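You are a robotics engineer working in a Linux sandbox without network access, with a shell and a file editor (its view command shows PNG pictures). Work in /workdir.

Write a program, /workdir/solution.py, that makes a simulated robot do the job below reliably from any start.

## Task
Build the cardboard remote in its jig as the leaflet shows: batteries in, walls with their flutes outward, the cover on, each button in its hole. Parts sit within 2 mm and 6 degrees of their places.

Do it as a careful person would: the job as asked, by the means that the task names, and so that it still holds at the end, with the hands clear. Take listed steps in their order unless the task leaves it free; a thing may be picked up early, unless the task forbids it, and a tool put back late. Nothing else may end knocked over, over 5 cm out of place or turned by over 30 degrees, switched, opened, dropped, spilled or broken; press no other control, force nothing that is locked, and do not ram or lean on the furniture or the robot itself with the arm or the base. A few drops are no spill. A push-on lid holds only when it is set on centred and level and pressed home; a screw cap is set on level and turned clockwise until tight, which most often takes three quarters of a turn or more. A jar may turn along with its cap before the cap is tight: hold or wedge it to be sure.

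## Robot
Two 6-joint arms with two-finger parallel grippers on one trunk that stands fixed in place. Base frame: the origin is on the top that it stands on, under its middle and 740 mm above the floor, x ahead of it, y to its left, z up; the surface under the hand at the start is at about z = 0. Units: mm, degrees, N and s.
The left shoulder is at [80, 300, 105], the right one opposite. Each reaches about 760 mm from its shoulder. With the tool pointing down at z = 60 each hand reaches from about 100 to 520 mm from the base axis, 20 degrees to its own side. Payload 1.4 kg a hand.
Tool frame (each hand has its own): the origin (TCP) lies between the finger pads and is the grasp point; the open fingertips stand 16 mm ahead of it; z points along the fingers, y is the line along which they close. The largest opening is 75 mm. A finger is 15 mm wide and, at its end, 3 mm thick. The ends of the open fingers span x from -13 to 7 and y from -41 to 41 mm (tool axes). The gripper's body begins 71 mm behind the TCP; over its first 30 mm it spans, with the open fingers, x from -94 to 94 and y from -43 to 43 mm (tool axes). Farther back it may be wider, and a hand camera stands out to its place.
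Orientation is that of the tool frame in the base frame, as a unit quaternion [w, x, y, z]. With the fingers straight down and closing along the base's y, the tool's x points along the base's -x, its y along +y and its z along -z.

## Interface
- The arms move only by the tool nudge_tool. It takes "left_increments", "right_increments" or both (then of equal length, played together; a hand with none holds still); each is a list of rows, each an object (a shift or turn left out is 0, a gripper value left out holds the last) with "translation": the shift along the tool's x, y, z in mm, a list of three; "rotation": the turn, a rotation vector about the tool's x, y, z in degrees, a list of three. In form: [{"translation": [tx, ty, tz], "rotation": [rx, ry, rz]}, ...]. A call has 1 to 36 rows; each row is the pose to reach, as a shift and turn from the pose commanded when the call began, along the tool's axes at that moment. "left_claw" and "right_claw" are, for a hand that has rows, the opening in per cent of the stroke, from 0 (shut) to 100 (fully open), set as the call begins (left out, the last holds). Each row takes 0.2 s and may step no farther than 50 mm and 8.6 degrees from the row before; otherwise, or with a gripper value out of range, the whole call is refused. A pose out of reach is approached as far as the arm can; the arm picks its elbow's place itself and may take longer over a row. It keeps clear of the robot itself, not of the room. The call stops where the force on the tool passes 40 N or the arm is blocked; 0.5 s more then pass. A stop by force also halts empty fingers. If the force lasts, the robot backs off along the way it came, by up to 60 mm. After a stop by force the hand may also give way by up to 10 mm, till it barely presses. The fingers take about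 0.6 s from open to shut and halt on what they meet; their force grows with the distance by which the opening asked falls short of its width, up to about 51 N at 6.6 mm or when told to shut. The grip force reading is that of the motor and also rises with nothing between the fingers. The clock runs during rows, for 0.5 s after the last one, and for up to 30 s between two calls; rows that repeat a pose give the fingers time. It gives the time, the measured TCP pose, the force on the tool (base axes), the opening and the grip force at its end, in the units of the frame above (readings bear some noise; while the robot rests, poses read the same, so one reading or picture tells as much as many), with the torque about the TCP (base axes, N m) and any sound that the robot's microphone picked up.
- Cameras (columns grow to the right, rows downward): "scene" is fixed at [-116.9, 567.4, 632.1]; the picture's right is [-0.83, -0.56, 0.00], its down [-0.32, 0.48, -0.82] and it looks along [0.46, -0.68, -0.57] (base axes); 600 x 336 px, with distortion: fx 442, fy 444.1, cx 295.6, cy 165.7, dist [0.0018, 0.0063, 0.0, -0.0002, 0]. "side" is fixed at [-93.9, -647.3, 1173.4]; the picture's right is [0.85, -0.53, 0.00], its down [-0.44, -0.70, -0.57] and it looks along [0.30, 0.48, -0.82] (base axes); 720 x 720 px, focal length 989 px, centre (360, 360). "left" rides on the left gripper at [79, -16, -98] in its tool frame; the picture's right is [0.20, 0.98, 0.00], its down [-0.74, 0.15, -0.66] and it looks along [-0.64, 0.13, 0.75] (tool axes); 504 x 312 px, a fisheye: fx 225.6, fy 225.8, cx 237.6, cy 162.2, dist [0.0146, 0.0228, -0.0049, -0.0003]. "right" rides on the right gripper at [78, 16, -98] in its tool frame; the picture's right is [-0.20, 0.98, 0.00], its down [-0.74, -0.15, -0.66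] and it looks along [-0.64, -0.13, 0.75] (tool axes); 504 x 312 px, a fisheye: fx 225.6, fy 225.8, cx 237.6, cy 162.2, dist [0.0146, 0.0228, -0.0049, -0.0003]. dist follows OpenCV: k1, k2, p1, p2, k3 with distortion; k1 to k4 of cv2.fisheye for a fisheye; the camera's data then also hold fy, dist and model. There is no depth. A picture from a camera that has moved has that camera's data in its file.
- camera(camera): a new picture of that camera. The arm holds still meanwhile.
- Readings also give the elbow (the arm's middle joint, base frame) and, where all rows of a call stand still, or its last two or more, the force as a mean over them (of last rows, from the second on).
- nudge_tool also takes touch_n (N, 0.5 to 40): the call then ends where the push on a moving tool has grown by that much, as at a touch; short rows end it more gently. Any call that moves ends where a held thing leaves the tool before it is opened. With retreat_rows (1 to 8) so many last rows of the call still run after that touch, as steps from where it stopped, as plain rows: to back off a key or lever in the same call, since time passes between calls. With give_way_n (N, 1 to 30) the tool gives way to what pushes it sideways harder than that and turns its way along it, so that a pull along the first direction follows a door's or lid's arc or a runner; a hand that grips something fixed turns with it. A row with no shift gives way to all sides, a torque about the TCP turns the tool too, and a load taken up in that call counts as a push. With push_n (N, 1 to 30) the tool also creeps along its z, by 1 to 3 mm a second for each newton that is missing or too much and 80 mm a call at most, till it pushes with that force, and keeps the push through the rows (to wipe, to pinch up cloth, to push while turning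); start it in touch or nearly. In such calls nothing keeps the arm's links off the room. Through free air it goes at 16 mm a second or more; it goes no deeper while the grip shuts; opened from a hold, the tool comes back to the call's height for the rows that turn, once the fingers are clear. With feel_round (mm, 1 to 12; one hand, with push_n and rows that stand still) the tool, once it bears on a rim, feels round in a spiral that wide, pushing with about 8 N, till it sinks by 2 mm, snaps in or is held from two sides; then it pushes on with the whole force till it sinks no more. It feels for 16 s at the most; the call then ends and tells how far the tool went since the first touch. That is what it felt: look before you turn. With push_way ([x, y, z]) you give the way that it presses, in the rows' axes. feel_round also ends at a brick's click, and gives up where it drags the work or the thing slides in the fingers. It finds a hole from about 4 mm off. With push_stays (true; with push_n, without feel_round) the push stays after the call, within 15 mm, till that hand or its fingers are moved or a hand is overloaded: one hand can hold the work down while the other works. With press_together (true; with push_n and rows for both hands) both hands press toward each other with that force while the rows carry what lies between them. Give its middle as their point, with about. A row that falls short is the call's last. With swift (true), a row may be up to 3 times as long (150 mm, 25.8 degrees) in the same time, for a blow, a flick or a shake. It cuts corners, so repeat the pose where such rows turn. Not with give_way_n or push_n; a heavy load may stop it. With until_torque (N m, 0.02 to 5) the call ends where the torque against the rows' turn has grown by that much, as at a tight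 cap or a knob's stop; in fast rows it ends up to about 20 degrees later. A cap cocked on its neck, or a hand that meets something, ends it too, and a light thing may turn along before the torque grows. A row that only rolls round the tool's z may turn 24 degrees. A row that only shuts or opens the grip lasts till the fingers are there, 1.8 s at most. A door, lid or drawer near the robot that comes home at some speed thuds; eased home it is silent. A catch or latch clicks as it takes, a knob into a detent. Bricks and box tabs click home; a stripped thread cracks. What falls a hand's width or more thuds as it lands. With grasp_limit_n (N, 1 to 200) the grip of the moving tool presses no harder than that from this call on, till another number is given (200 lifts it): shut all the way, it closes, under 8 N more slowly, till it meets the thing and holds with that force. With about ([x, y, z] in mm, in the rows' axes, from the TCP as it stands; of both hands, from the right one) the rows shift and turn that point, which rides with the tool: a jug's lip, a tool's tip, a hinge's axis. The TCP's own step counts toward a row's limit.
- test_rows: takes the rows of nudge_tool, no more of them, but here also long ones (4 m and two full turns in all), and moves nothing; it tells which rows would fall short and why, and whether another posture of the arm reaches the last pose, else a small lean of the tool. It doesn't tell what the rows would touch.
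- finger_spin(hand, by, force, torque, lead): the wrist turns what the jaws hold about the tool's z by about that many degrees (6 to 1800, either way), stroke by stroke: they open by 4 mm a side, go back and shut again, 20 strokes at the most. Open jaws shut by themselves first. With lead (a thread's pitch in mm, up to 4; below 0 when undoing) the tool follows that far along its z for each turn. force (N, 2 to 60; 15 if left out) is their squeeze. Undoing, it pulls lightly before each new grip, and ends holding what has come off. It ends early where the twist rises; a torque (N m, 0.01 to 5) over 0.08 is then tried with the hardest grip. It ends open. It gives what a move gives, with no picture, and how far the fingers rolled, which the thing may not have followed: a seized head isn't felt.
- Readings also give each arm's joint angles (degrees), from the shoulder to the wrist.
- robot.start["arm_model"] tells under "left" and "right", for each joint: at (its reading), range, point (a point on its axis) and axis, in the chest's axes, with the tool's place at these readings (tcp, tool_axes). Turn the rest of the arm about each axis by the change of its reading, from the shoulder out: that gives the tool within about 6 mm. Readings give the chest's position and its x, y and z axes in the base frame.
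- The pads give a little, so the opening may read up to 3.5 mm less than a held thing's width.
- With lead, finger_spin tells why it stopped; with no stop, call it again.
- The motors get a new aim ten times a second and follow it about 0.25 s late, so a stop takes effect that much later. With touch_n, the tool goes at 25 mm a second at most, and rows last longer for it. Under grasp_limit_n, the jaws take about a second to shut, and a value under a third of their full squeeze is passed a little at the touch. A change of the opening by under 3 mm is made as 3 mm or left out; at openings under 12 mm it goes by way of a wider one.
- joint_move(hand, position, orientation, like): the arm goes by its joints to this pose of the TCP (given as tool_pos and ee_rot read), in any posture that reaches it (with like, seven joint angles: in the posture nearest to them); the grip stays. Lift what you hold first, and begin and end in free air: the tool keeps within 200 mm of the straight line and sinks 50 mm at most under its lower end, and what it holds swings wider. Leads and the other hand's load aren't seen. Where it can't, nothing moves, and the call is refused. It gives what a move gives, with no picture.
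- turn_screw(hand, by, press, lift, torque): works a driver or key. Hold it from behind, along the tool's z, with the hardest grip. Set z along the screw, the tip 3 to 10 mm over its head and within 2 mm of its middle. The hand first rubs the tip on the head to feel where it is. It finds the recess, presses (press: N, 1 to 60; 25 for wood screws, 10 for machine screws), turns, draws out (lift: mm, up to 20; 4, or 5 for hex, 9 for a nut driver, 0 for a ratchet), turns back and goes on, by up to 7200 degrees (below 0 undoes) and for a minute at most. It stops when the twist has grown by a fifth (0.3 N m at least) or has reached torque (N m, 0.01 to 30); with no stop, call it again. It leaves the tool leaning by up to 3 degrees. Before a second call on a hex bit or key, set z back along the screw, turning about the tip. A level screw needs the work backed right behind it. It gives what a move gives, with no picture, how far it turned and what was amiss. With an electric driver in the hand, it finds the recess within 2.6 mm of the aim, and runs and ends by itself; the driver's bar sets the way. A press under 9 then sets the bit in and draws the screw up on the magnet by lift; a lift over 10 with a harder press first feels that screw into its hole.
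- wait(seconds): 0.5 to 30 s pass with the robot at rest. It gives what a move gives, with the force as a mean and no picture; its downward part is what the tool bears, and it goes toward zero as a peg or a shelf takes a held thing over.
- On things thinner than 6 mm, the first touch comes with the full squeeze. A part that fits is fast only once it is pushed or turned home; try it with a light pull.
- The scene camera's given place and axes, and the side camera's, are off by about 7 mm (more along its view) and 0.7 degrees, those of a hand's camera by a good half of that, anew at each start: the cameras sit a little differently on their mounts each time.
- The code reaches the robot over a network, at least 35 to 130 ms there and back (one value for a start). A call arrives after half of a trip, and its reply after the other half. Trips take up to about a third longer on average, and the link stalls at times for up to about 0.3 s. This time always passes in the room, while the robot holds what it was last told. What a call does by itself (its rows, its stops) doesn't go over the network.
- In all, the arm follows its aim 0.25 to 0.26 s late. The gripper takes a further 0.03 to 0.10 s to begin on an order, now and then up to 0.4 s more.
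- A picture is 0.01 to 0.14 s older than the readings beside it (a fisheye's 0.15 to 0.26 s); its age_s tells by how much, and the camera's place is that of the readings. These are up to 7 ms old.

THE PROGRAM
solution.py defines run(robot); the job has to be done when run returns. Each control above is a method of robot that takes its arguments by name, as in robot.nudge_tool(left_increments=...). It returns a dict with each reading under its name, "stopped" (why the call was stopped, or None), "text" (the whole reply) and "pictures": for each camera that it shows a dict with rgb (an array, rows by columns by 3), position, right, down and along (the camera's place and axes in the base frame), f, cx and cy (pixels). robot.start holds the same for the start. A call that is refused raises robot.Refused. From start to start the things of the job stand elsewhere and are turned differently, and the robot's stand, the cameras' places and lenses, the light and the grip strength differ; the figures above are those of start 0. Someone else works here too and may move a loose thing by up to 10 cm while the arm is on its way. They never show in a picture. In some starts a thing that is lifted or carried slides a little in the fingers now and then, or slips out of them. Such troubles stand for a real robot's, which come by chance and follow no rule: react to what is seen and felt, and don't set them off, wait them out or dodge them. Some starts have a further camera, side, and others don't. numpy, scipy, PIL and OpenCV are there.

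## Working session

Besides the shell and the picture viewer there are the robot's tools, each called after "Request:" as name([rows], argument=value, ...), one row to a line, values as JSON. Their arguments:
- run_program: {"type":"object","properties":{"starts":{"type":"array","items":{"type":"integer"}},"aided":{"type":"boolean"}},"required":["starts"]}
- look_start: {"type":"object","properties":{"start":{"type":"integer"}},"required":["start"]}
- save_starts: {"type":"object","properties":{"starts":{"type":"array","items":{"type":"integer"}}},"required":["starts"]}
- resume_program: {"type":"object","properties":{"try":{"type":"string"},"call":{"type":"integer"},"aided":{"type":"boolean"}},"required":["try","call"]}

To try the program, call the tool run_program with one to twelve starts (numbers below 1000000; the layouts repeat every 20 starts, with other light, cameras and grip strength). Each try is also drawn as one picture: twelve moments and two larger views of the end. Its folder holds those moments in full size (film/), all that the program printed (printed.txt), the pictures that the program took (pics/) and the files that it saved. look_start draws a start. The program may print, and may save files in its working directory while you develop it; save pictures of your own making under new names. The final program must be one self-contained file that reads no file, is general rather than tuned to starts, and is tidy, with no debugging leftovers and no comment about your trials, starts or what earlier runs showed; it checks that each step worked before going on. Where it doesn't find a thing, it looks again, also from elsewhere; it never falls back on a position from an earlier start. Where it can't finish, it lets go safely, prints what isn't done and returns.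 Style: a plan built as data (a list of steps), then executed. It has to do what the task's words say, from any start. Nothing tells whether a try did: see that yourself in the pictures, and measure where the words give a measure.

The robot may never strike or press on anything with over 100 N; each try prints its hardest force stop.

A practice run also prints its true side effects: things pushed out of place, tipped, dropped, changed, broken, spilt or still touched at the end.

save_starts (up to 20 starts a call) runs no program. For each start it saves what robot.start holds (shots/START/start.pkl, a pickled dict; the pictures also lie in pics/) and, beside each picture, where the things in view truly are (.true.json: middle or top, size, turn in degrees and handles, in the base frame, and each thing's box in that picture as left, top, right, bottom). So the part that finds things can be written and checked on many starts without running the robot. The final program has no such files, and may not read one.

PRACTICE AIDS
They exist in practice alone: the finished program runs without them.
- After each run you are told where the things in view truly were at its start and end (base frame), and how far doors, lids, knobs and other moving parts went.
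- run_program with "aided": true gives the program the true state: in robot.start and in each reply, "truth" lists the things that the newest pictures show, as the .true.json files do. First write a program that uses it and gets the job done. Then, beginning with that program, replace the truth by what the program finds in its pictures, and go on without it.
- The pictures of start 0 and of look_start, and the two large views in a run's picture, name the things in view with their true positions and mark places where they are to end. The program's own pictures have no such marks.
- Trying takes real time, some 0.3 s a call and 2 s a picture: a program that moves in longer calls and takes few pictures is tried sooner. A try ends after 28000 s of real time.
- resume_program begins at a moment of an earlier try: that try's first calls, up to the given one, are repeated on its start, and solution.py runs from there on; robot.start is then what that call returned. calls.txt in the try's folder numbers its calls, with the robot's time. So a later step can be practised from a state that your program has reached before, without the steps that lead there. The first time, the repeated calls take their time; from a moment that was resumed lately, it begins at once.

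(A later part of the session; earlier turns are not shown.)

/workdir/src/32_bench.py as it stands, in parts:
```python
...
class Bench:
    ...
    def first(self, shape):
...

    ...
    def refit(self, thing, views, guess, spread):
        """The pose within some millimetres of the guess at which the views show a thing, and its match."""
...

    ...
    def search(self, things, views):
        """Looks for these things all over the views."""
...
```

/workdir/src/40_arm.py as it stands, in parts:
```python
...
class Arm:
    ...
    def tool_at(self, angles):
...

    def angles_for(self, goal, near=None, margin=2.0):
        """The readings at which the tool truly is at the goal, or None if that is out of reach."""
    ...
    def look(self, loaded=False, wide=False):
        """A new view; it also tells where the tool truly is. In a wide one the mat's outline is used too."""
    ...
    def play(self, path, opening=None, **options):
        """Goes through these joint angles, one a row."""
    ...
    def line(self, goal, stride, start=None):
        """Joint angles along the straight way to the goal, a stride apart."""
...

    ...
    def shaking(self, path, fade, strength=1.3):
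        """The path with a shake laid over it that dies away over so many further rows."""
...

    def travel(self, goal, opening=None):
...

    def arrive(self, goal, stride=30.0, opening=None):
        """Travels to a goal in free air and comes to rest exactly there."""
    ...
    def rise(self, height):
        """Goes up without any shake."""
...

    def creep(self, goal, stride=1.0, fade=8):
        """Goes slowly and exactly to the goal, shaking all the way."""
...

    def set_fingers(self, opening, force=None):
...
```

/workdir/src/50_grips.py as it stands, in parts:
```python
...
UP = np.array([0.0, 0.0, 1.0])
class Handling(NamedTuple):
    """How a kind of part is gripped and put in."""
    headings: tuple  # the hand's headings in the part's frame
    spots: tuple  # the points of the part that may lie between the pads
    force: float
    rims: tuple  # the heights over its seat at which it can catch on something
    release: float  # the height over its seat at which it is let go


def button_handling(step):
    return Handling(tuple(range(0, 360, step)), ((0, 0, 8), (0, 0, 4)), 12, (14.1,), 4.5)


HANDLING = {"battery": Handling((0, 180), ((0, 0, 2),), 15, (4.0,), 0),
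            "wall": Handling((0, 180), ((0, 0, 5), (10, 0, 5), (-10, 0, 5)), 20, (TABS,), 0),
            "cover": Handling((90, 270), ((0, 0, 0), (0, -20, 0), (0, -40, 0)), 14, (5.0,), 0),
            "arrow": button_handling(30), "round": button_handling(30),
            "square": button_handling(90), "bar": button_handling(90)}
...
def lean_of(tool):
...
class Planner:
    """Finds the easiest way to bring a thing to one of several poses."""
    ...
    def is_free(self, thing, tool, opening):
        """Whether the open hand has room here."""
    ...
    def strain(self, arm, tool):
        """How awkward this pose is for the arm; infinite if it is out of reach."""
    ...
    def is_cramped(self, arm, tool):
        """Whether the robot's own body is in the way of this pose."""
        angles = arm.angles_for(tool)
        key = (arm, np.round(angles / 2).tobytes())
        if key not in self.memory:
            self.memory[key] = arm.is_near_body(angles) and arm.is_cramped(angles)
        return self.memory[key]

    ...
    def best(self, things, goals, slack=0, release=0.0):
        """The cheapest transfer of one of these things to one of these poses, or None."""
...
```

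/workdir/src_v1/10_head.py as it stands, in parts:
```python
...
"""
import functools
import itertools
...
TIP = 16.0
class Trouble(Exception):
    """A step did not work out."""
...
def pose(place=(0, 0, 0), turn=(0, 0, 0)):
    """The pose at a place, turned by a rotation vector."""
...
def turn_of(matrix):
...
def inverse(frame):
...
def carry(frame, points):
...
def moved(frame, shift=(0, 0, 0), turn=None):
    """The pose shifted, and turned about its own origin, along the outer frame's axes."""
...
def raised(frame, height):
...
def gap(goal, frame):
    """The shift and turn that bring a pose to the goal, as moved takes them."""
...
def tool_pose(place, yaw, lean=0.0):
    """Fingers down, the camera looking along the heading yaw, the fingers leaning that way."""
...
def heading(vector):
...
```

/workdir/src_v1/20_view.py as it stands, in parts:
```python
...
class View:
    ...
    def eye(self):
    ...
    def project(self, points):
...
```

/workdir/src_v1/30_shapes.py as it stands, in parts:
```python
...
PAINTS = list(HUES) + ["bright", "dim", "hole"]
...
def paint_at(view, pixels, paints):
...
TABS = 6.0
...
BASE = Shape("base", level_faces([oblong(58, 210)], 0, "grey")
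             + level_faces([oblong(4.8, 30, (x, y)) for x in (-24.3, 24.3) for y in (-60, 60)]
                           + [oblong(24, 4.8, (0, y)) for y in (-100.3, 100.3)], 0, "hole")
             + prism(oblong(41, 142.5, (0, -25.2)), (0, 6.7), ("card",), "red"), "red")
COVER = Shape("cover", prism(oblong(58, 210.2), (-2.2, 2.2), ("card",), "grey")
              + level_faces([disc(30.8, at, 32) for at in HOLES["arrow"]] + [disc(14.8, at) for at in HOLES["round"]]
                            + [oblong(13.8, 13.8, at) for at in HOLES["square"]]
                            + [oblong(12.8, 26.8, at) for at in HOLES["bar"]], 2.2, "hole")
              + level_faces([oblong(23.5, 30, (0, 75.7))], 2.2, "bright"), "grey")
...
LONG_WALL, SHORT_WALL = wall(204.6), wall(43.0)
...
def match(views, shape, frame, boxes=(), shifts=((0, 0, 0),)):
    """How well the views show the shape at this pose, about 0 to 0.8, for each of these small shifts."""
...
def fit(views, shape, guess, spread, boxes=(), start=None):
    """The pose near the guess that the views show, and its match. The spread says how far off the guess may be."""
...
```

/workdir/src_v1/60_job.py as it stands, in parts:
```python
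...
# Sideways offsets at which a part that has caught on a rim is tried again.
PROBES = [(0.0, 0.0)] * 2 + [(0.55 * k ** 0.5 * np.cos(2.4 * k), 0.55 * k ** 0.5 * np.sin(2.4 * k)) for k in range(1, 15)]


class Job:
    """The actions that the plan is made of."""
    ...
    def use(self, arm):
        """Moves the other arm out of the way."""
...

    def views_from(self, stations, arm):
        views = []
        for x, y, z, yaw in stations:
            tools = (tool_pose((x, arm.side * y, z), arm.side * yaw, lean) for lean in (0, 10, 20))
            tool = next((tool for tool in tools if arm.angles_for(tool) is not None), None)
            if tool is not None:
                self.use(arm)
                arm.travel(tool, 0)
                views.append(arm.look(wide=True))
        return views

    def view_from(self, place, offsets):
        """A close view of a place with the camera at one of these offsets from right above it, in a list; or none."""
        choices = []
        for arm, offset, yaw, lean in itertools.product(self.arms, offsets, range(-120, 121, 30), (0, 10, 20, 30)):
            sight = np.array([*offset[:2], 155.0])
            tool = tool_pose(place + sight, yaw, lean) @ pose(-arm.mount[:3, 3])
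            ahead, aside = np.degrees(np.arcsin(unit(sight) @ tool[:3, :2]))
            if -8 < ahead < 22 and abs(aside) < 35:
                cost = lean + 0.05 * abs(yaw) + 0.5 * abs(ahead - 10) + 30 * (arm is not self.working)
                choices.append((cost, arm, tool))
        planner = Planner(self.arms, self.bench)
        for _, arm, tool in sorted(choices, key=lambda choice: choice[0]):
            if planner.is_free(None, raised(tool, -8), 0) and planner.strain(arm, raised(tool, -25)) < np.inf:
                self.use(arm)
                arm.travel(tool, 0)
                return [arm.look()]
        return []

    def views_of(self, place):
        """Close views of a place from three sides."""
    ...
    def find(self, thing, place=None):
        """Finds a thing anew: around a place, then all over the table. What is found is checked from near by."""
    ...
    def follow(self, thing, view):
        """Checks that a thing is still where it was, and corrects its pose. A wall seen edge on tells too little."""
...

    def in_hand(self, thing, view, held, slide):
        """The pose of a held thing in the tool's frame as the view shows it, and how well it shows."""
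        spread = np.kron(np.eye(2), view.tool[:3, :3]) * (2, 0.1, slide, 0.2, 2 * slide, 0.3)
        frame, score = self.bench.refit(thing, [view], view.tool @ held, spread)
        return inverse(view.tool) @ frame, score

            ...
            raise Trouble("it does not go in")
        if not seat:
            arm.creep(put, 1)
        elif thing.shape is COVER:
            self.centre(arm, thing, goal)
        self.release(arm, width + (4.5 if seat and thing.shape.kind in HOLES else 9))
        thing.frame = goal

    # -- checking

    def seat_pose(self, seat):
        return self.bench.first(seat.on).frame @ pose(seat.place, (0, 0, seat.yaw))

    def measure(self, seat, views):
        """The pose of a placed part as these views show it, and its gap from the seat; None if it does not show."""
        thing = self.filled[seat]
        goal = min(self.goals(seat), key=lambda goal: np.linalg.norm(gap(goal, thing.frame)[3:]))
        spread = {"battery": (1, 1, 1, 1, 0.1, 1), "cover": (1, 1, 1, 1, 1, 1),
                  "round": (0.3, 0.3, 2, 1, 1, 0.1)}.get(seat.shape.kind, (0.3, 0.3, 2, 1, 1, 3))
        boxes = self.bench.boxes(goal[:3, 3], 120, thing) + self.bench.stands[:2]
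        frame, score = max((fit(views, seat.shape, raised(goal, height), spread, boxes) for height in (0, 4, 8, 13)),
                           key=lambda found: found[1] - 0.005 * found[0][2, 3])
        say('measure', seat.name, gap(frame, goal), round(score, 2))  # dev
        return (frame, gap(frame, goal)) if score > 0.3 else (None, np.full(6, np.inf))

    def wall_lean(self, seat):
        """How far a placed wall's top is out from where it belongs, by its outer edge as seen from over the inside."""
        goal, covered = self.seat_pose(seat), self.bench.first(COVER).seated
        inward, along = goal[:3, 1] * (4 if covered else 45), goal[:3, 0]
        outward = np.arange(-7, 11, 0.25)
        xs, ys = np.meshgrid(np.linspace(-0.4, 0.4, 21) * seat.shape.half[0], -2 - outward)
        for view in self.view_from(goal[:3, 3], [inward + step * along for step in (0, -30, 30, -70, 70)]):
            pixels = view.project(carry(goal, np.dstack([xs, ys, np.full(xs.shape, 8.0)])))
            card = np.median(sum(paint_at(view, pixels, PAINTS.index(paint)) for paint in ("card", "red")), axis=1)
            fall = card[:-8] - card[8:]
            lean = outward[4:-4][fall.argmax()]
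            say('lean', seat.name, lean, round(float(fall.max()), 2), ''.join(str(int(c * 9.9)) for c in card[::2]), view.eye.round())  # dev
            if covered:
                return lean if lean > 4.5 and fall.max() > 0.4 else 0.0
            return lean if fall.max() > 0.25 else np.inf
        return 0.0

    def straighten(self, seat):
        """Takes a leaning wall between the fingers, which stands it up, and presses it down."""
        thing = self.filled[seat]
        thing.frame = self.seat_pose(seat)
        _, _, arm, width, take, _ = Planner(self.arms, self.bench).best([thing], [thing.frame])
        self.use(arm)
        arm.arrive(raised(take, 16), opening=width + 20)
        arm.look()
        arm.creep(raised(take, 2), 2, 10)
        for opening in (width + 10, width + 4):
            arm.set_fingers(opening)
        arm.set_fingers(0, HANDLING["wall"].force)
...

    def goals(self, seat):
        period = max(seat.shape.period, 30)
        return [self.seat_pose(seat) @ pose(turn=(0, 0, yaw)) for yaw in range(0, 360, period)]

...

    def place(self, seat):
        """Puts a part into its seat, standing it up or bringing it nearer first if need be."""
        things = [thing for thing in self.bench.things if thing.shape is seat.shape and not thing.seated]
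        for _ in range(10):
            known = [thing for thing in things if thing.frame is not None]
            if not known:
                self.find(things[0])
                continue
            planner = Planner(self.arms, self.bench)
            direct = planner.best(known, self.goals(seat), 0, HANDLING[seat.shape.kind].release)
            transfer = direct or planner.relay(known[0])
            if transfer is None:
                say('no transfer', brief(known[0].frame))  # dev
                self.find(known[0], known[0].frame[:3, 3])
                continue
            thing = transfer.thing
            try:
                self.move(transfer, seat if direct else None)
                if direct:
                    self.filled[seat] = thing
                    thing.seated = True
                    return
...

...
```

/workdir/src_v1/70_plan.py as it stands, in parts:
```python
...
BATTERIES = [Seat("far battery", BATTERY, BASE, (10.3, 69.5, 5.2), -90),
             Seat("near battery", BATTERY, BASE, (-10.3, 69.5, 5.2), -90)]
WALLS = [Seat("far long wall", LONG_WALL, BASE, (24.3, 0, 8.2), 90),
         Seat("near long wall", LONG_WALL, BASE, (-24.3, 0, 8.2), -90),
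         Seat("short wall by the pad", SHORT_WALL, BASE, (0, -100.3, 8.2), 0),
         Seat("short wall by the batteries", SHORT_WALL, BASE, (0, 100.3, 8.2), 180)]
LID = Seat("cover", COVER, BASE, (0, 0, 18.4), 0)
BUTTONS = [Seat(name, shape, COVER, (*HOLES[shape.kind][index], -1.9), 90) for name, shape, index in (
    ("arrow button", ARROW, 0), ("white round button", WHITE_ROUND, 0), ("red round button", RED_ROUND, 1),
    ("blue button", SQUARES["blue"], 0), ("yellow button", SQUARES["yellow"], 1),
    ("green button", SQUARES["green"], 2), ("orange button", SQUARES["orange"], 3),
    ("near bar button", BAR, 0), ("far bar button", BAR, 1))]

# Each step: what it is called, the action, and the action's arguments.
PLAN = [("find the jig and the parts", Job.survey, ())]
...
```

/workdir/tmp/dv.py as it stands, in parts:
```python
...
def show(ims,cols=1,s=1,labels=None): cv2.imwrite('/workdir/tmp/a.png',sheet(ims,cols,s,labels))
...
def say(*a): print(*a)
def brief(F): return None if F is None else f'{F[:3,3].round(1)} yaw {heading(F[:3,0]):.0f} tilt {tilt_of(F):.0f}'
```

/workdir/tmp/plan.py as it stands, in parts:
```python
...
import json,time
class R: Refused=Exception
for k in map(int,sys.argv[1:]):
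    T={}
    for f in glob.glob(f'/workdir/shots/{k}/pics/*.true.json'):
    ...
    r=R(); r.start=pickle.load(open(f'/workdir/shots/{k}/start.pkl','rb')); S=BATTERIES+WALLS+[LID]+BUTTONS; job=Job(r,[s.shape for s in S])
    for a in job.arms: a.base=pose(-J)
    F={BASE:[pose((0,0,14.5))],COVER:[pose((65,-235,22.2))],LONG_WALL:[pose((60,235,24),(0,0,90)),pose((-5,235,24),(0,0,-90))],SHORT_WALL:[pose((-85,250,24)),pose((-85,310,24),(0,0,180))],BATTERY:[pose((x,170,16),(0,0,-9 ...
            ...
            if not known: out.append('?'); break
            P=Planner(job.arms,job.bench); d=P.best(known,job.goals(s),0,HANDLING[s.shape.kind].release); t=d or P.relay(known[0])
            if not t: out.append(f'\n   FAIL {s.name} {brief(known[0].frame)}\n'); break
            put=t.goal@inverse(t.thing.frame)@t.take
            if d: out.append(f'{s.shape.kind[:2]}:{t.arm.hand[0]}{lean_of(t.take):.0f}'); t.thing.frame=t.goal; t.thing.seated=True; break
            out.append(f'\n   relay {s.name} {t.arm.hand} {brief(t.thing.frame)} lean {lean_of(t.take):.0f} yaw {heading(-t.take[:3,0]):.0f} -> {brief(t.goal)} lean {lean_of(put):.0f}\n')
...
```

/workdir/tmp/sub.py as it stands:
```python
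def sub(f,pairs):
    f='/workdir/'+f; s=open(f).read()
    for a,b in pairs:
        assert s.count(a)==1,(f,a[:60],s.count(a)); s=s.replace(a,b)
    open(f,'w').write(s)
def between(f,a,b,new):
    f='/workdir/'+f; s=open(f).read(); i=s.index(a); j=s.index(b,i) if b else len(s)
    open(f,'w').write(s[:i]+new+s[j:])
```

```bash
cd /workdir && grep -h "\] lean" runs/012_*/say.txt runs/011_start100/say.txt | python -c "
import sys,re,collections
D=collections.defaultdict(list)
for l in sys.stdin:
    m=re.match(r'\[(\d+).*lean (.*?) (-?[\d.]+) ([\d.]+) (\d+)',l); D[(m.group(2),m.group(5)[0]>'2')].append((float(m.group(3)),float(m.group(4))))
for k in D: print(k,' '.join(f'{a}/{b}' for a,b in D[k]))
"; grep -h "measure.*button" runs/012_*/say.txt | python -c "
import sys,re,numpy as np,collections
np.set_printoptions(precision=2,suppress=True,linewidth=200)
D=collections.defaultdict(list)
for l in sys.stdin:
    m=re.search(r'measure (.*?) \[(.*)\] (.*)',l); D[m.group(1)].append([*map(float,m.group(2).split()),float(m.group(3))])
for k in D: X=np.array(D[k]); print(k,X.min(0),X.max(0))
"; grep MEND runs/012_start118/say.txt
```

```text
('far long wall', True) -1.0/0.55 -0.5/0.57 0.25/0.61 0.5/0.63 0.25/0.6 -0.25/0.58 -0.5/0.59 0.0/0.59 0.0/0.58 0.25/0.56 -0.5/0.6 0.25/0.61 0.0/0.6 -0.5/0.58 -0.25/0.56 -0.5/0.56 -0.5/0.57
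('near long wall', True) -0.5/0.62 0.0/0.62 -0.5/0.66 -0.5/0.69 -0.25/0.6 -1.25/0.61 -0.75/0.6 -0.5/0.6 0.0/0.6 -1.25/0.57 -0.25/0.56 -1.0/0.6 -0.75/0.59 -1.5/0.59 -0.75/0.6 -0.75/0.56 0.0/0.55
('short wall by the pad', True) -0.75/0.56 -1.5/0.0 -0.5/0.6 -1.0/0.59 -0.75/0.61 -0.25/0.61 0.25/0.62 -0.75/0.61 -1.0/0.58
('short wall by the batteries', True) 0.5/0.59 -0.5/0.59 -0.5/0.56 -0.75/0.64 -0.5/0.61 -0.5/0.59 -0.75/0.61 -0.5/0.57 0.5/0.61
('far long wall', False) 3.25/0.07 3.5/0.07 3.5/0.09 3.75/0.09 2.75/0.07 3.75/0.07 2.5/0.08 3.25/0.08 3.75/0.07 4.0/0.08 3.5/0.08 3.75/0.08 3.5/0.07 4.5/0.07 4.5/0.08
('near long wall', False) 3.75/0.07 3.0/0.07 3.25/0.07 3.0/0.07 3.75/0.06 3.0/0.08 4.25/0.08 3.75/0.07 3.0/0.06 2.75/0.06 3.25/0.06 3.0/0.06 3.5/0.07 2.5/0.07 2.5/0.06
('short wall by the pad', False) 3.25/0.08 2.5/0.08 3.25/0.08 2.75/0.08 4.5/0.08 4.0/0.08 3.0/0.08 3.25/0.08 3.25/0.08 3.0/0.08 3.25/0.08 2.25/0.08 3.5/0.07 3.5/0.07 3.5/0.07
('short wall by the batteries', False) 3.5/0.07 4.25/0.08 3.5/0.08 4.0/0.08 2.25/0.08 3.0/0.06 4.0/0.06 3.25/0.07 3.25/0.07 3.75/0.07 3.25/0.07 4.5/0.07 3.25/0.07 3.0/0.07 3.0/0.07
arrow button [-0.43 -0.29 -0.18 -0.46 -0.51 -0.5   0.63] [ 0.32  0.21  0.35  0.23  0.11 -0.03  0.65]
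white round button [-0.27  0.08 -0.02 -0.66 -0.44 -0.    0.52] [ 0.13  0.3   0.61 -0.24  0.29 -0.    0.62]
red round button [-0.34 -0.01 -0.06 -0.65 -0.45 -0.    0.79] [ 0.15  0.31  0.52  0.03  0.2  -0.    0.85]
blue button [-0.21 -0.02 -0.02 -0.18 -0.66 -0.84  0.75] [ 0.11  0.22  0.89  0.48 -0.15  0.8   0.81]
yellow button [-0.19 -0.07  0.25 -0.28 -0.38 -0.22  0.69] [ 0.11  0.29  0.92  0.17 -0.07  0.42  0.76]
green button [-0.22 -0.07  0.   -0.22 -0.64 -0.57  0.51] [ 0.08  0.19  0.68  0.45 -0.16  0.41  0.57]
orange button [-0.17 -0.16  0.19 -0.14 -0.49  0.09  0.37] [0.04 0.25 2.43 0.53 0.02 1.14 0.72]
near bar button [-0.28 -0.03  0.02 -0.98 -0.99 -0.21  0.51] [ 0.2   0.26  0.65 -0.2  -0.22  0.03  0.61]
far bar button [-0.06 -0.1  -0.32 -1.02 -0.56 -0.4   0.51] [ 0.42  0.45  0.53 -0.19  0.4  -0.02  0.63]
[475 v184 t1006] MEND orange button
```

```bash
cd /workdir && python - <<'E'
import sys; sys.path.insert(0,'tmp'); from sub import *
F='src/60_job.py'
between(F,'    def in_hand(','    # -- checking','''    def watch(self, transfer, held, seat):
        """Looks with the thing in hand: the tool's pose, and that of the cover if the seat is in it, are known anew."""
        _, thing, arm, width, _, _ = transfer
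        view = arm.look(loaded=thing.frame is not None)
        thing.frame = arm.tool @ held
        if arm.width < max(width - 3.5, 1.5):
            raise Trouble("it slipped out of the fingers")
        if seat and seat.on is COVER:
            cover = self.bench.first(COVER)
            frame, score = self.bench.refit(cover, [view], cover.frame, (2, 2, 0.05, 0.05, 0.05, 1))
            say('cover', gap(frame, self.seat_pose(LID)), round(score, 2))  # dev
            cover.frame = frame if score > 0.35 else cover.frame

    # -- handling

    def pick(self, transfer):
        """Shuts the fingers on a thing, and returns its pose in the tool's frame."""
        _, thing, arm, width, take, _ = transfer
        grip, planner = inverse(thing.frame) @ take, Planner(self.arms, self.bench)
        opening = next((width + room for room in (20, 14, 10) if planner.is_free(thing, take, width + room + 3)), width + 7)
        self.use(arm)
        arm.arrive(raised(take, 24), opening=opening)
        self.follow(thing, arm.look())
        bias = np.zeros(3)
        for allowed in (1.3, 1.3, 1.6, 2.0, 2.4):
            arm.creep(moved(thing.frame @ grip, -bias), 3, 10)
            self.follow(thing, arm.look())
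            miss = gap(arm.tool, thing.frame @ grip)[:3]
            say('at', gap(arm.tool, thing.frame @ grip))  # dev
            if np.linalg.norm(miss * (1, 1, 0.8)) < allowed:
                break
            bias += 0.4 * np.clip(miss, -3, 3)
        else:
            raise Trouble("the fingers do not get down to it")
        arm.set_fingers(0, HANDLING[thing.shape.kind].force)
        view = arm.look(loaded=True)
        say('shut', arm.width, width, gap(arm.tool, thing.frame @ grip))  # dev
        if not max(width - 3.5, 1.5) < arm.width < width + 1.5:
            raise Trouble("the fingers did not get it")
        off = inverse(view.tool) @ thing.frame @ grip
        held = pose(off[:3, 3] * (1, 0, 1), turn_of(off) * (0, 1, 0)) @ inverse(grip)
        spread = np.kron(np.eye(2), view.tool[:3, :3]) * (2, 0.1, 0.02, 0.2, 0.04, 0.3)
        frame, score = self.bench.refit(thing, [view], view.tool @ held, spread)
        say('inhand0', gap(inverse(view.tool) @ frame, held), round(score, 2))  # dev
        return inverse(view.tool) @ frame if thing.shape.kind != "wall" and score > 0.3 else held

    def bring(self, transfer, held, height):
        """Carries a thing to so high over its goal."""
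        _, thing, arm, _, _, goal = transfer
        arm.play(arm.shaking(arm.line(raised(thing.frame @ inverse(held), 10), 2.5), 0))
        thing.frame = None
        arm.arrive(raised(goal @ inverse(held), height), 20)

    def insert(self, transfer, held, seat, rims):
        """Lowers the held part past each rim and home; where it catches, lifts it and tries beside."""
        arm, carrier = transfer.arm, self.bench.first(seat.on)
        home = inverse(carrier.frame) @ transfer.goal @ inverse(held)
        probes, bias = list(PROBES), np.zeros(2)
        self.watch(transfer, held, seat)
        say('brought', gap(arm.tool, carrier.frame @ home), 'inhand', arm.width)  # dev
        for level in [rim - 4 for rim in rims] + [-3.0] * (seat.on is BASE):
            probe = np.zeros(2)
            while True:
                aim = moved(carrier.frame @ home, (*(probe - bias), 0))
                over = arm.line(raised(aim, min(gap(arm.tool, aim)[2] + 2, level + 6.5) if level > 0 else level), 1.0)
                arm.play(arm.shaking(over + arm.line(raised(aim, level), 0.5, over[-1]), 4))
                self.watch(transfer, held, seat)
                for depth in (15, 40) if level < 0 else ():
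                    if 1.0 < gap(arm.tool, aim)[2] < HANDLING[seat.shape.kind].rim - 0.7:
                        arm.creep(raised(aim, -depth), 2, 2)
                        arm.creep(raised(aim, level), 4, 2)
                        self.watch(transfer, held, seat)
                        say('pushed', depth)  # dev
                off = gap(arm.tool, aim)
                say('lower', level, probe, bias, gap(arm.tool, carrier.frame @ home))  # dev
                if off[2] < max(level + 2.2, 1.4):
                    break
                arm.creep(raised(aim, off[2] + 2.5), 2, 0)
                if not probes:
                    raise Trouble("it does not go in")
                bias = 0.8 * bias + 0.4 * np.clip(off[:2] - bias, -1.5, 1.5)
                probe = np.array(probes.pop(0))
        if seat.on is COVER:
            carrier.frame = moved(carrier.frame, np.clip(gap(self.seat_pose(LID), carrier.frame)[:3], -2, 2))
        arm.creep(raised(carrier.frame @ home, HANDLING[seat.shape.kind].release), 1.5, 6)

    def centre(self, arm, thing, goal):
        """Shifts the held cover, which has some play on the walls, to the middle."""
        for _ in range(6):
            frame, score = self.bench.refit(thing, [arm.look(loaded=True)], goal, (2, 2, 0.1, 0.1, 0.1, 1))
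            off = gap(goal, frame) * (1, 1, 0, 0, 0, 1)
            say('centre', off, score)  # dev
            if np.linalg.norm(off * (1, 1, 0, 0, 0, 1.2)) < 0.5 or score < 0.35:
                return
            arm.creep(moved(arm.tool_at(arm.aim), 0.7 * off[:3], 0.7 * off[3:]), 1, 8)

    def release(self, arm, opening):
        arm.set_fingers(max(opening, arm.width))
        arm.rise(22)

    def move(self, transfer, seat=None):
        """Carries out a transfer: into a seat, or else onto the mat. What does not get there is put back."""
        _, thing, arm, width, take, goal = transfer
        rims = [16.0] * (thing.shape is SHORT_WALL) + [HANDLING[thing.shape.kind].rim] if seat else [2.0]
        say('====', seat.name if seat else 'relay', arm.hand, round(transfer.cost), 'from', brief(thing.frame), 'to', brief(goal), 'lean', round(lean_of(take)), 'yaw', round(heading(-take[:3, 0])))  # dev
        held = self.pick(transfer)
        origin = thing.frame @ inverse(held)
        try:
            if thing.seated:
                rims = []
                arm.creep(raised(goal @ inverse(held), 1.5), 1, 2)
            else:
                self.bring(transfer, held, rims[0] + 6)
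            if seat:
                self.insert(transfer, held, seat, rims)
            else:
                self.watch(transfer, held, seat)
                arm.creep(goal @ inverse(held), 1)
        except Trouble:
            if arm.width > max(width - 3.5, 1.5) and not thing.seated:
                arm.arrive(raised(origin, 12), 20)
                arm.look()
                arm.creep(origin, 0.7)
            raise
        if seat is LID:
            self.centre(arm, thing, goal)
        self.release(arm, width + (4.5 if seat and seat.on is COVER else 9))
        thing.frame = min(self.goals(seat), key=lambda at: np.linalg.norm(gap(at, goal))) if seat else goal

''')
between(F,'    def measure(','    def goals(','''    def measure(self, seat, views):
        """The pose of a placed part as these views show it, and its gap from the seat; None if it does not show."""
        thing = self.filled[seat]
        goal = min(self.goals(seat), key=lambda goal: np.linalg.norm(gap(goal, thing.frame)[3:]))
        spread = {"battery": (1, 1, 1, 1, 0.1, 1), "cover": (3, 3, 1, 1, 1, 1),
                  "round": (0.3, 0.3, 2, 1, 1, 0.1)}.get(seat.shape.kind, (0.3, 0.3, 2, 1, 1, 3))
        boxes = self.bench.boxes(goal[:3, 3], 120, thing) + self.bench.stands[:2]
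        fits = [self.bench.refit(thing, views, raised(goal, height), spread) if seat is LID
                else fit(views, seat.shape, raised(goal, height), spread, boxes) for height in (0, 4, 8, 13)]
        frame, score = max(fits, key=lambda found: found[1] - 0.005 * found[0][2, 3])
        say('measure', seat.name, gap(frame, goal), round(score, 2))  # dev
        return (frame, gap(frame, goal)) if score > 0.28 else (None, np.full(6, np.inf))

    def wall_lean(self, seat):
        """How far a placed wall's top is out from where it belongs, by its outer edge as seen from over the inside."""
        goal, covered = self.seat_pose(seat), self.bench.first(COVER).seated
        inward, along = goal[:3, 1] * (4 if covered else 45), goal[:3, 0]
        outward = np.arange(-7, 11, 0.25)
        xs, ys = np.meshgrid(np.linspace(-0.4, 0.4, 21) * seat.shape.half[0], -1.5 - outward)
        for view in self.view_from(goal[:3, 3], [inward + step * along for step in (0, -30, 30, -70, 70)]):
            pixels = view.project(carry(goal, np.dstack([xs, ys, np.full(xs.shape, 8.0)])))
            card = np.median(sum(paint_at(view, pixels, PAINTS.index(paint)) for paint in ("card", "red")), axis=1)
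            fall = card[:-8] - card[8:]
            lean = outward[4:-4][fall.argmax()]
            say('lean', seat.name, lean, round(float(fall.max()), 2), ''.join(str(int(c * 9.9)) for c in card[::2]), view.eye.round())  # dev
            if covered:
                return lean if lean > 4.5 and fall.max() > 0.3 else 0.0
            return lean if fall.max() > 0.25 else np.inf
        return 0.0

    # -- putting right

    def straighten(self, seat):
        """Takes a leaning wall between the fingers, which stands it up, and presses it down."""
        thing = self.filled[seat]
        thing.frame = self.seat_pose(seat)
        transfer = Planner(self.arms, self.bench).best([thing], [thing.frame])
        if transfer is None:
            raise Trouble("no hand gets to it")
        _, _, arm, width, take, _ = transfer
        self.use(arm)
        arm.arrive(raised(take, 16), opening=width + 20)
        arm.look()
        arm.creep(raised(take, 2), 2, 10)
        for opening in (width + 10, width + 4):
            arm.set_fingers(opening)
        arm.set_fingers(0, HANDLING["wall"].force)
        thing.seated = arm.width > width - 2
        arm.creep(raised(take, -4), 1, 0)
        arm.creep(raised(take, 2), 1.5, 10)
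        self.release(arm, width + 9)

    def poke(self, start, end, headings):
        """Moves the shut fingertips from one point to another and back."""
        planner = Planner(self.arms, self.bench)
        tools = [(lean, arm, tool_pose(start, yaw, lean) @ pose((-lean / 6, 0, -TIP)))
                 for lean, arm, yaw in itertools.product((0, 15, 30), self.arms, headings)]
        _, arm, tool = min(tools, key=lambda choice: choice[0] + planner.strain(*choice[1:]))
        self.use(arm)
        arm.arrive(raised(tool, 16), opening=0)
        arm.look()
        arm.creep(tool, 3, 0)
        arm.creep(moved(tool, end - start), 1, 4)
        arm.creep(tool, 3, 0)
        arm.rise(22)

    def press(self, seat):
        """Presses down a part that stands proud."""
        thing = self.filled[seat]
        top = thing.frame[:3, 3] + UP * seat.shape.half[2]
        self.poke(top + 8 * UP, top + UP * (gap(self.seat_pose(seat), thing.frame)[2] - 8), (0, 90, -90))

    def tuck(self, seat):
        """Pushes a wall that leans out from under the cover back in, from where it falls upright."""
        start, end = carry(self.seat_pose(seat), [(0, -22, 1.5), (0, -7.5, 1.5)])
        self.poke(start, end, (seat.yaw, seat.yaw + 180))

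''')
between(F,'    def place(',None,'''    def choose(self, things, seat, relayed):
        """The next transfer toward a seat, and whether it ends there. An awkward one is split in two."""
        planner = Planner(self.arms, self.bench)
        direct = planner.best(things, self.goals(seat), 0, HANDLING[seat.shape.kind].release)
        if direct and (relayed or direct.cost < 60 or seat.on is BASE):
            return direct, True
        relay = planner.relay(direct.thing if direct else things[0])
        return (direct, True) if direct and not (relay and relay.cost < direct.cost - 20) else (relay, False)

    def place(self, seat):
        """Puts a part into its seat, standing it up or bringing it nearer first if need be."""
        things = [thing for thing in self.bench.things if thing.shape is seat.shape and not thing.seated]
        relayed = False
        for _ in range(9):
            if all(thing.frame is None for thing in things):
                self.find(things[0])
            known = [thing for thing in things if thing.frame is not None]
            transfer, direct = self.choose(known, seat, relayed)
            if transfer is None:
                say('no transfer', brief(known[0].frame))  # dev
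                self.find(known[0], known[0].frame[:3, 3])
                continue
            _, thing, arm, width, _, goal = transfer
            try:
                self.move(transfer, seat if direct else None)
                relayed, done = not direct, direct
            except Trouble as trouble:
                print(f"The {seat.name}: {trouble}; looking again.")
                say('TROUBLE', trouble)  # dev
                thing.failed.append(transfer)
                self.release(arm, width + 7)
                done = False
            place = np.r_[carry(arm.tool, (0, 0, TIP))[:2], 18]
            self.filled[seat] = thing
            if done or (direct and np.linalg.norm(place - goal[:3, 3]) < 40 and self.fell_in(seat, goal)):
                thing.seated = True
                return
            self.find(thing, place)
        raise Trouble("it could not be put in")

    def fell_in(self, seat, goal):
        """Whether a part that was lost over its seat shows there."""
        self.filled[seat].frame = goal
        if seat.shape.kind == "wall":
            return self.wall_lean(seat) < np.inf
        return self.measure(seat, self.views_of(goal[:3, 3]))[1][2] < 3

    def check(self, seats):
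        """Looks at placed parts, and puts right what does not sit well."""
        for slack in (0, 0, 0.3, 0.5, 0.6, 0.6):
            views = [view for y, offsets in itertools.product((60, -50), SIDES)
                     if any(seat.shape.kind != "wall" and abs(seat.place[1] - y) < 80 for seat in seats)
                     for view in self.view_from(np.array([0, y, 25.0]), offsets)]
            faulty = [seat for seat in seats if not self.sits_well(seat, views, slack)]
            if not faulty:
                return
            for seat in sorted(faulty, key=lambda seat: seat is LID):
                print(f"The {seat.name} does not sit well; putting it right.")
                self.mend(seat)
        raise Trouble("not sitting well: " + ", ".join(seat.name for seat in faulty))

    def sits_well(self, seat, views, slack):
        """Whether a part sits well. Its pose is noted, and whether it counts as seated at all."""
        if seat.shape.kind == "wall":
            return abs(self.wall_lean(seat)) < 1.8 + slack
        thing = self.filled[seat]
        thing.frame, off = self.measure(seat, views)
        aside, tilt = np.linalg.norm(off[:2]) + np.radians(abs(off[5])) * 0.7 * seat.shape.half.max(), np.linalg.norm(off[3:5])
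        if aside < (1.0 if seat is LID else 1.8) + slack and off[2] < 1.8 + slack and max(tilt, abs(off[5])) < 5:
            thing.frame = moved(thing.frame, -off[:3] * UP, -off[3:] * (1, 1, 0))
            return True
        buttoned = any(other.on is COVER and self.filled[other].seated for other in self.filled)
        thing.seated = (off[2] < 1.8 or buttoned) if seat is LID else 1 < off[2] < 9 and aside < 2
        return False

    def mend(self, seat):
        """Puts right a part that does not sit well."""
        thing = self.filled[seat]
        say('MEND', seat.name, thing.seated)  # dev
        try:
            if seat.shape.kind == "wall":
                (self.tuck if self.bench.first(COVER).seated else self.straighten)(seat)
            elif thing.seated and seat is LID:
                thing.frame = self.seat_pose(seat) if thing.frame is None else thing.frame
                for transfer in filter(None, [Planner(self.arms, self.bench).best([thing], self.goals(seat))]):
                    self.move(transfer, seat)
            elif thing.seated:
                self.press(seat)
        except Trouble as trouble:
            print(f"The {seat.name}: {trouble}.")
            say('TROUBLE', trouble)  # dev
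            self.release(self.working, self.working.width + 9)
        if not thing.seated:
            if seat.shape.kind == "wall" or thing.frame is None:
                self.find(thing, self.seat_pose(seat)[:3, 3])
            self.place(seat)

    def withdraw(self):
        self.use(None)

''')
sub(F,[('''for k in range(1, 15)]
''','''for k in range(1, 9)]
# Two sides from which placed parts are looked at; for each, the camera's possible offsets from right above.
SIDES = ([(-50, 25), (-50, -25)], [(20, 45), (20, -45), (0, 50), (0, -50)])
'''),
("planner.strain(arm, raised(tool, -25)) < np.inf:\n                self.use(arm)\n                arm.travel(tool, 0)\n                return [arm.look()]",
 "planner.strain(arm, raised(tool, -25)) < np.inf:\n                if not planner.is_cramped(arm, tool):\n                    return self.look_from(arm, tool)"),
('''            tool = next((tool for tool in tools if arm.angles_for(tool) is not None), None)
            if tool is not None:
                self.use(arm)
                arm.travel(tool, 0)
                views.append(arm.look(wide=True))
        return views''','''            for tool in tools:
                if arm.angles_for(tool) is not None and not planner.is_cramped(arm, tool):
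                    views += self.look_from(arm, tool, wide=True)
                    break
        return views'''),
('''    def views_from(self, stations, arm):
        views = []''','''    def look_from(self, arm, tool, wide=False):
        """The view with the tool at this pose, in a list; none if the arm does not get there."""
        self.use(arm)
        try:
            arm.travel(tool, 0)
        except Trouble:
            return []
        return [arm.look(wide=wide)]

    def views_from(self, stations, arm):
        views, planner = [], Planner(self.arms, self.bench)''')])
sub('src/50_grips.py',[("    rims: tuple  # the heights over its seat at which it can catch on something","    rim: float  # the height over its seat at which it can catch on the seat's rim"),("12, (14.1,), 4.5","12, 14.1, 4.5"),("15, (4.0,), 0","15, 4.5, 0"),("20, (TABS,), 0","20, TABS, 0"),("((0, 0, 0), (0, -20, 0), (0, -40, 0)), 14, (5.0,), 0","((0, 0, -1), (0, -20, -1), (0, -40, -1)), 14, 5.0, 0"),
("        angles = arm.angles_for(tool)\n        key = (arm, np.round(angles / 2)","        angles = arm.angles_for(tool, margin=0.5)\n        if angles is None:\n            return True\n        key = (arm, np.round(angles / 2)")])
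between('src/70_plan.py','# Each step',None,'''

def placings(seats):
    return [(f"put in the {seat.name}", Job.place, (seat,)) for seat in seats]


# Each step: what it is called, the action, and the action's arguments.
PLAN = [
    ("find the jig and the parts", Job.survey, ()),
    *placings(BATTERIES),
    ("check the batteries", Job.check, (BATTERIES,)),
    *placings(WALLS[:2]),
    ("check the long walls", Job.check, (WALLS[:2],)),
    *placings(WALLS[2:]),
    ("check all walls", Job.check, (WALLS,)),
    *placings([LID]),
    ("check the cover", Job.check, ([LID] + WALLS,)),
    *placings(BUTTONS),
    ("check the whole remote", Job.check, ([LID] + WALLS + BUTTONS,)),
    ("take the hands away", Job.withdraw, ()),
]


def run(robot):
    job = Job(robot, [seat.shape for seat in BATTERIES + WALLS + [LID] + BUTTONS])
    for index, (name, action, arguments) in enumerate(PLAN):
        try:
            action(job, *arguments)
        except (Trouble, robot.Refused) as trouble:
            print(f"Could not {name}: {trouble}.")
            print("Not done: " + "; ".join(step[0] for step in PLAN[index:-1]) + ".")
            with contextlib.suppress(Trouble, robot.Refused):
                job.withdraw()
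            return
    print("The remote is built.")
''')
sub('src/10_head.py',[("import functools","import contextlib\nimport functools")])
s=open('tmp/plan.py').read()
s=s.replace("class R: Refused=Exception","class R:\n    Refused=Exception\n    def test_rows(s,**k): return {'text':''}").replace("for a in job.arms: a.base=pose(-J)","for a in job.arms: a.base=pose(-J); a.aim=a.sent=a.angles").replace("P=Planner(job.arms,job.bench); d=P.best(known,job.goals(s),0,HANDLING[s.shape.kind].release); t=d or P.relay(known[0])","t,d=job.choose(known,s,n>0)").replace("{lean_of(t.take):.0f}');","{lean_of(t.take):.0f}/{t.cost:.0f}');")
open('tmp/plan.py','w').write(s)
E
./build.sh && cd tmp && nproc && (for k in 7 14 19 0; do python plan.py $k > p$k.txt 2>&1 & done; wait; cat p7.txt p14.txt p19.txt p0.txt)
```

```text
2
7 [339. 145.] 18 ba:l0/10 ba:l0/10 wa:l0/9 wa:l0/9 wa:l0/4 wa:l0/3 co:r20/82 ar:l0/10 ro:l0/6 ro:r0/20 sq:l0/7 
   relay yellow button right [ -15. -322.   18.] yaw -90 tilt 0 lean 0 yaw -0 -> [-100. -240.   18.] yaw -90 tilt 0 lean 0
 sq:l0/14 sq:l0/7 sq:l0/10 ba:l0/9 
   relay far bar button right [ 117. -267.   18.] yaw -64 tilt 0 lean 0 yaw 116 -> [ -60. -220.   18.] yaw -90 tilt 0 lean 0
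 ba:l0/18
14 [289. -55.] 12 ba:l0/6 ba:l0/7 wa:l0/19 wa:l0/8 wa:l-20/64 wa:l0/4 co:r0/30 ar:r0/12 ro:r0/7 ro:r0/6 sq:r0/8 sq:r0/10 sq:r0/8 
   relay orange button right [ 149. -262.    7.] yaw 0 tilt 90 lean 20 yaw -0 -> [-100.   -20.    14.5] yaw 90 tilt 90 lean 20
 
   relay orange button left [-100.   -20.    14.5] yaw 90 tilt 90 lean 45 yaw -90 -> [-100.   -20.    19.1] yaw 0 tilt 12 lean -33
 sq:r0/7 ba:r0/9 ba:r-24/42
19 [389. 145.] 16 ba:l0/11 ba:l0/11 wa:l0/9 wa:l0/9 wa:l0/6 wa:l0/3 co:r30/101 ar:l0/30 ro:l0/11 ro:l0/9 sq:l0/15 
   relay yellow button right [ -29. -364.    7.] yaw 0 tilt 90 lean -35 yaw -90 -> [-120.  -220.    19.1] yaw 90 tilt 12 lean 43
 sq:l-0/12 sq:l0/6 sq:l-10/52 ba:l0/8 ba:l0/9
0 [389. -55.] 14 ba:l0/17 ba:l0/11 wa:l20/61 wa:l10/40 wa:l45/117 wa:l0/5 co:r0/24 ar:r0/10 ro:r0/6 ro:r0/6 sq:r0/15 sq:r0/11 sq:r0/8 sq:r0/8 ba:r0/11 ba:r0/21
```

```bash
cd /workdir; python -m pyflakes solution.py 2>/dev/null | head
```

```text
(no output)
```

Request:
run_program(starts=[127,131,139,109], aided=true)

```text
start 127: the program ran to its end; ended at 696 s after 327 calls; force stops 0; side effects: none; picture: runs/016_start127/film.png
truly, at the start (base frame, mm): long wall middle [399.0, 380.0, 21.0], turned 90.0 degrees; long wall middle [334.0, 380.0, 21.0], turned -90.0 degrees; short wall middle [254.0, 395.0, 21.0], turned 0.0 degrees; short wall middle [254.0, 455.0, 21.0], turned 180.0 degrees; battery middle [274.0, 315.0, 16.0], turned -134.0 degrees; battery middle [226.0, 315.0, 16.0], turned -134.0 degrees; keypad cover middle [404.0, -90.0, 20.0], turned -90.0 degrees; round button middle [328.0, -101.0, 18.0], turned -32.0 degrees; round button middle [270.0, 58.0, 18.0], turned -31.0 degrees; arrow button middle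 [248.0, -7.0, 18.0], turned 58.0 degrees; square button middle [291.0, -39.0, 18.0], turned 40.0 degrees; square button middle [297.0, 14.0, 18.0], turned 82.0 degrees; square button middle [324.0, -177.0, 18.0], turned -90.0 degrees; square button middle [267.0, 177.0, 18.0], turned -168.0 degrees; bar button middle [456.0, -122.0, 18.0], turned -64.0 degrees; bar button middle [246.0, 220.0, 18.0], turned 104.0 degrees
truly, at the end (base frame, mm): long wall middle [364.0, 145.0, 20.0], turned 90.0 degrees; long wall middle [315.0, 145.0, 20.0], turned -90.0 degrees; short wall middle [339.0, 44.0, 20.0], turned 0.0 degrees; short wall middle [340.0, 245.0, 20.0], turned 180.0 degrees; battery middle [329.0, 213.0, 20.0], turned -180.0 degrees; battery middle [350.0, 213.0, 20.0], turned -106.0 degrees; keypad cover middle [340.0, 145.0, 30.0], turned -90.0 degrees; round button middle [394.0, -50.0, 15.0], turned -52.0 degrees; round button middle [329.0, 65.0, 31.0], turned -31.0 degrees; arrow button middle [340.0, 94.0, 31.0], turned 91.0 degrees; square button middle [291.0, -39.0, 18.0], turned 40.0 degrees; square button middle [297.0, 14.0, 18.0], turned 82.0 degrees; square button middle [324.0, -177.0, 18.0], turned -90.0 degrees; square button middle [267.0, 177.0, 18.0], turned -168.0 degrees; bar button middle [456.0, -122.0, 18.0], turned -64.0 degrees; bar button middle [246.0, 220.0, 18.0], turned 104.0 degrees
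The red round button: it is no longer where it was; looking again.
Could not put in the red round button: it could not be put in.
Not done: put in the red round button; put in the blue button; put in the yellow button; put in the green button; put in the orange button; put in the near bar button; put in the far bar button; check the whole remote.

start 131: the program ran to its end; ended at 574 s after 272 calls; force stops 0; side effects: none; picture: runs/016_start131/film.png
truly, at the start (base frame, mm): long wall middle [449.0, 180.0, 21.0], turned 90.0 degrees; long wall middle [384.0, 180.0, 21.0], turned -90.0 degrees; short wall middle [304.0, 195.0, 21.0], turned 0.0 degrees; short wall middle [304.0, 255.0, 21.0], turned 180.0 degrees; battery middle [324.0, 115.0, 16.0], turned -139.0 degrees; battery middle [276.0, 115.0, 16.0], turned -139.0 degrees; keypad cover middle [454.0, -290.0, 20.0], turned -90.0 degrees; round button middle [318.0, -369.0, 18.0], turned -90.0 degrees; round button middle [315.0, -105.0, 18.0], turned 175.0 degrees; arrow button middle [379.0, -253.0, 18.0], turned 119.0 degrees; square button middle [518.0, -308.0, 18.0], turned -53.0 degrees; square button middle [302.0, 11.0, 18.0], turned -83.0 degrees; square button middle [385.0, -335.0, 18.0], turned 135.0 degrees; square button middle [309.0, -58.0, 18.0], turned -127.0 degrees; bar button middle [373.0, -379.0, 18.0], turned -91.0 degrees; bar button middle [371.0, -294.0, 18.0], turned -170.0 degrees
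truly, at the end (base frame, mm): long wall middle [413.0, -55.0, 20.0], turned 90.0 degrees; long wall middle [384.0, 180.0, 21.0], turned -90.0 degrees; short wall middle [304.0, 195.0, 21.0], turned 0.0 degrees; short wall middle [304.0, 255.0, 21.0], turned 180.0 degrees; battery middle [379.0, 15.0, 20.0], turned -139.0 degrees; battery middle [399.0, 15.0, 20.0], turned -139.0 degrees; keypad cover middle [454.0, -290.0, 20.0], turned -90.0 degrees; round button middle [318.0, -369.0, 18.0], turned -90.0 degrees; round button middle [315.0, -105.0, 18.0], turned 175.0 degrees; arrow button middle [379.0, -253.0, 18.0], turned 119.0 degrees; square button middle [518.0, -308.0, 18.0], turned -53.0 degrees; square button middle [302.0, 11.0, 18.0], turned -83.0 degrees; square button middle [385.0, -335.0, 18.0], turned 135.0 degrees; square button middle [309.0, -58.0, 18.0], turned -127.0 degrees; bar button middle [373.0, -379.0, 18.0], turned -91.0 degrees; bar button middle [371.0, -294.0, 18.0], turned -170.0 degrees
The near long wall: the fingers did not get it; looking again.
Could not put in the near long wall: it is nowhere to be seen.
Not done: put in the near long wall; check the long walls; put in the short wall by the pad; put in the short wall by the batteries; check all walls; put in the cover; check the cover; put in the arrow button; put in the white round button; put in the red round button; put in the blue button; put in the yellow button; put in the green button; put in the orange button; put in the near bar button; put in the far bar button; check the whole remote.

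start 139: the program ran to its end; ended at 568 s after 271 calls; force stops 0; side effects: none; picture: runs/016_start139/film.png
truly, at the start (base frame, mm): long wall middle [449.0, 380.0, 21.0], turned 90.0 degrees; long wall middle [384.0, 380.0, 21.0], turned -90.0 degrees; short wall middle [304.0, 395.0, 21.0], turned 0.0 degrees; short wall middle [304.0, 455.0, 21.0], turned 180.0 degrees; battery middle [324.0, 315.0, 16.0], turned -134.0 degrees; battery middle [276.0, 315.0, 16.0], turned -134.0 degrees; keypad cover middle [454.0, -90.0, 20.0], turned -90.0 degrees; round button middle [326.0, 37.0, 18.0], turned 51.0 degrees; round button middle [369.0, -1.0, 18.0], turned 7.0 degrees; arrow button middle [353.0, -89.0, 18.0], turned 178.0 degrees; square button middle [397.0, -93.0, 18.0], turned 12.0 degrees; square button middle [320.0, 213.0, 18.0], turned 178.0 degrees; square button middle [360.0, -219.0, 7.0], turned -166.0 degrees; square button middle [366.0, -39.0, 18.0], turned -75.0 degrees; bar button middle [320.0, -10.0, 18.0], turned -70.0 degrees; bar button middle [304.0, 85.0, 18.0], turned -58.0 degrees
truly, at the end (base frame, mm): long wall middle [413.0, 145.0, 20.0], turned 90.0 degrees; long wall middle [384.0, 380.0, 21.0], turned -90.0 degrees; short wall middle [304.0, 395.0, 21.0], turned 0.0 degrees; short wall middle [304.0, 455.0, 21.0], turned -180.0 degrees; battery middle [378.0, 215.0, 20.0], turned -180.0 degrees; battery middle [398.0, 215.0, 20.0], turned 0.0 degrees; keypad cover middle [454.0, -90.0, 20.0], turned -90.0 degrees; round button middle [326.0, 37.0, 18.0], turned 51.0 degrees; round button middle [369.0, -1.0, 18.0], turned 7.0 degrees; arrow button middle [353.0, -89.0, 18.0],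 turned 178.0 degrees; square button middle [397.0, -93.0, 18.0], turned 13.0 degrees; square button middle [320.0, 213.0, 18.0], turned 178.0 degrees; square button middle [360.0, -219.0, 7.0], turned -166.0 degrees; square button middle [366.0, -39.0, 18.0], turned -75.0 degrees; bar button middle [320.0, -10.0, 18.0], turned -70.0 degrees; bar button middle [304.0, 85.0, 18.0], turned -58.0 degrees
The near long wall: the fingers did not get it; looking again.
Could not put in the near long wall: it is nowhere to be seen.
Not done: put in the near long wall; check the long walls; put in the short wall by the pad; put in the short wall by the batteries; check all walls; put in the cover; check the cover; put in the arrow button; put in the white round button; put in the red round button; put in the blue button; put in the yellow button; put in the green button; put in the orange button; put in the near bar button; put in the far bar button; check the whole remote.

start 109: the program ran to its end; ended at 919 s after 452 calls; force stops 0; side effects: none; picture: runs/016_start109/film.png
truly, at the start (base frame, mm): long wall middle [399.0, 230.0, 21.0], turned 90.0 degrees; long wall middle [334.0, 230.0, 21.0], turned -90.0 degrees; short wall middle [254.0, 245.0, 21.0], turned 0.0 degrees; short wall middle [254.0, 305.0, 21.0], turned 180.0 degrees; battery middle [274.0, 165.0, 16.0], turned -137.0 degrees; battery middle [226.0, 165.0, 16.0], turned -137.0 degrees; keypad cover middle [404.0, -240.0, 20.0], turned -90.0 degrees; round button middle [268.0, -92.0, 18.0], turned 26.0 degrees; round button middle [348.0, -353.0, 18.0], turned -100.0 degrees; arrow button middle [289.0, -323.0, 18.0], turned -113.0 degrees; square button middle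 [460.0, -230.0, 18.0], turned -156.0 degrees; square button middle [274.0, 33.0, 18.0], turned 94.0 degrees; square button middle [275.0, -247.0, 18.0], turned -169.0 degrees; square button middle [337.0, -324.0, 18.0], turned 177.0 degrees; bar button middle [269.0, -191.0, 18.0], turned 104.0 degrees; bar button middle [273.0, -11.0, 18.0], turned 19.0 degrees
truly, at the end (base frame, mm): long wall middle [364.0, -5.0, 20.0], turned 90.0 degrees; long wall middle [315.0, -6.0, 20.0], turned -90.0 degrees; short wall middle [340.0, -106.0, 20.0], turned 0.0 degrees; short wall middle [339.0, 95.0, 20.0], turned -180.0 degrees; battery middle [330.0, 63.0, 20.0], turned 180.0 degrees; battery middle [350.0, 63.0, 20.0], turned -102.0 degrees; keypad cover middle [339.0, -6.0, 30.0], turned -90.0 degrees; round button middle [350.0, -86.0, 31.0], turned 22.0 degrees; round button middle [328.0, -86.0, 31.0], turned -91.0 degrees; arrow button middle [339.0, -57.0, 31.0], turned -91.0 degrees; square button middle [350.0, -26.0, 31.0], turned -90.0 degrees; square button middle [328.0, -26.0, 31.0], turned 90.0 degrees; square button middle [350.0, -5.0, 31.0], turned -180.0 degrees; square button middle [328.0, -5.0, 31.0], turned -180.0 degrees; bar button middle [350.0, 23.0, 31.0], turned 90.0 degrees; bar button middle [328.0, 23.0, 31.0], turned -90.0 degrees
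The cover does not sit well; putting it right.
The cover does not sit well; putting it right.
The remote is built.
```

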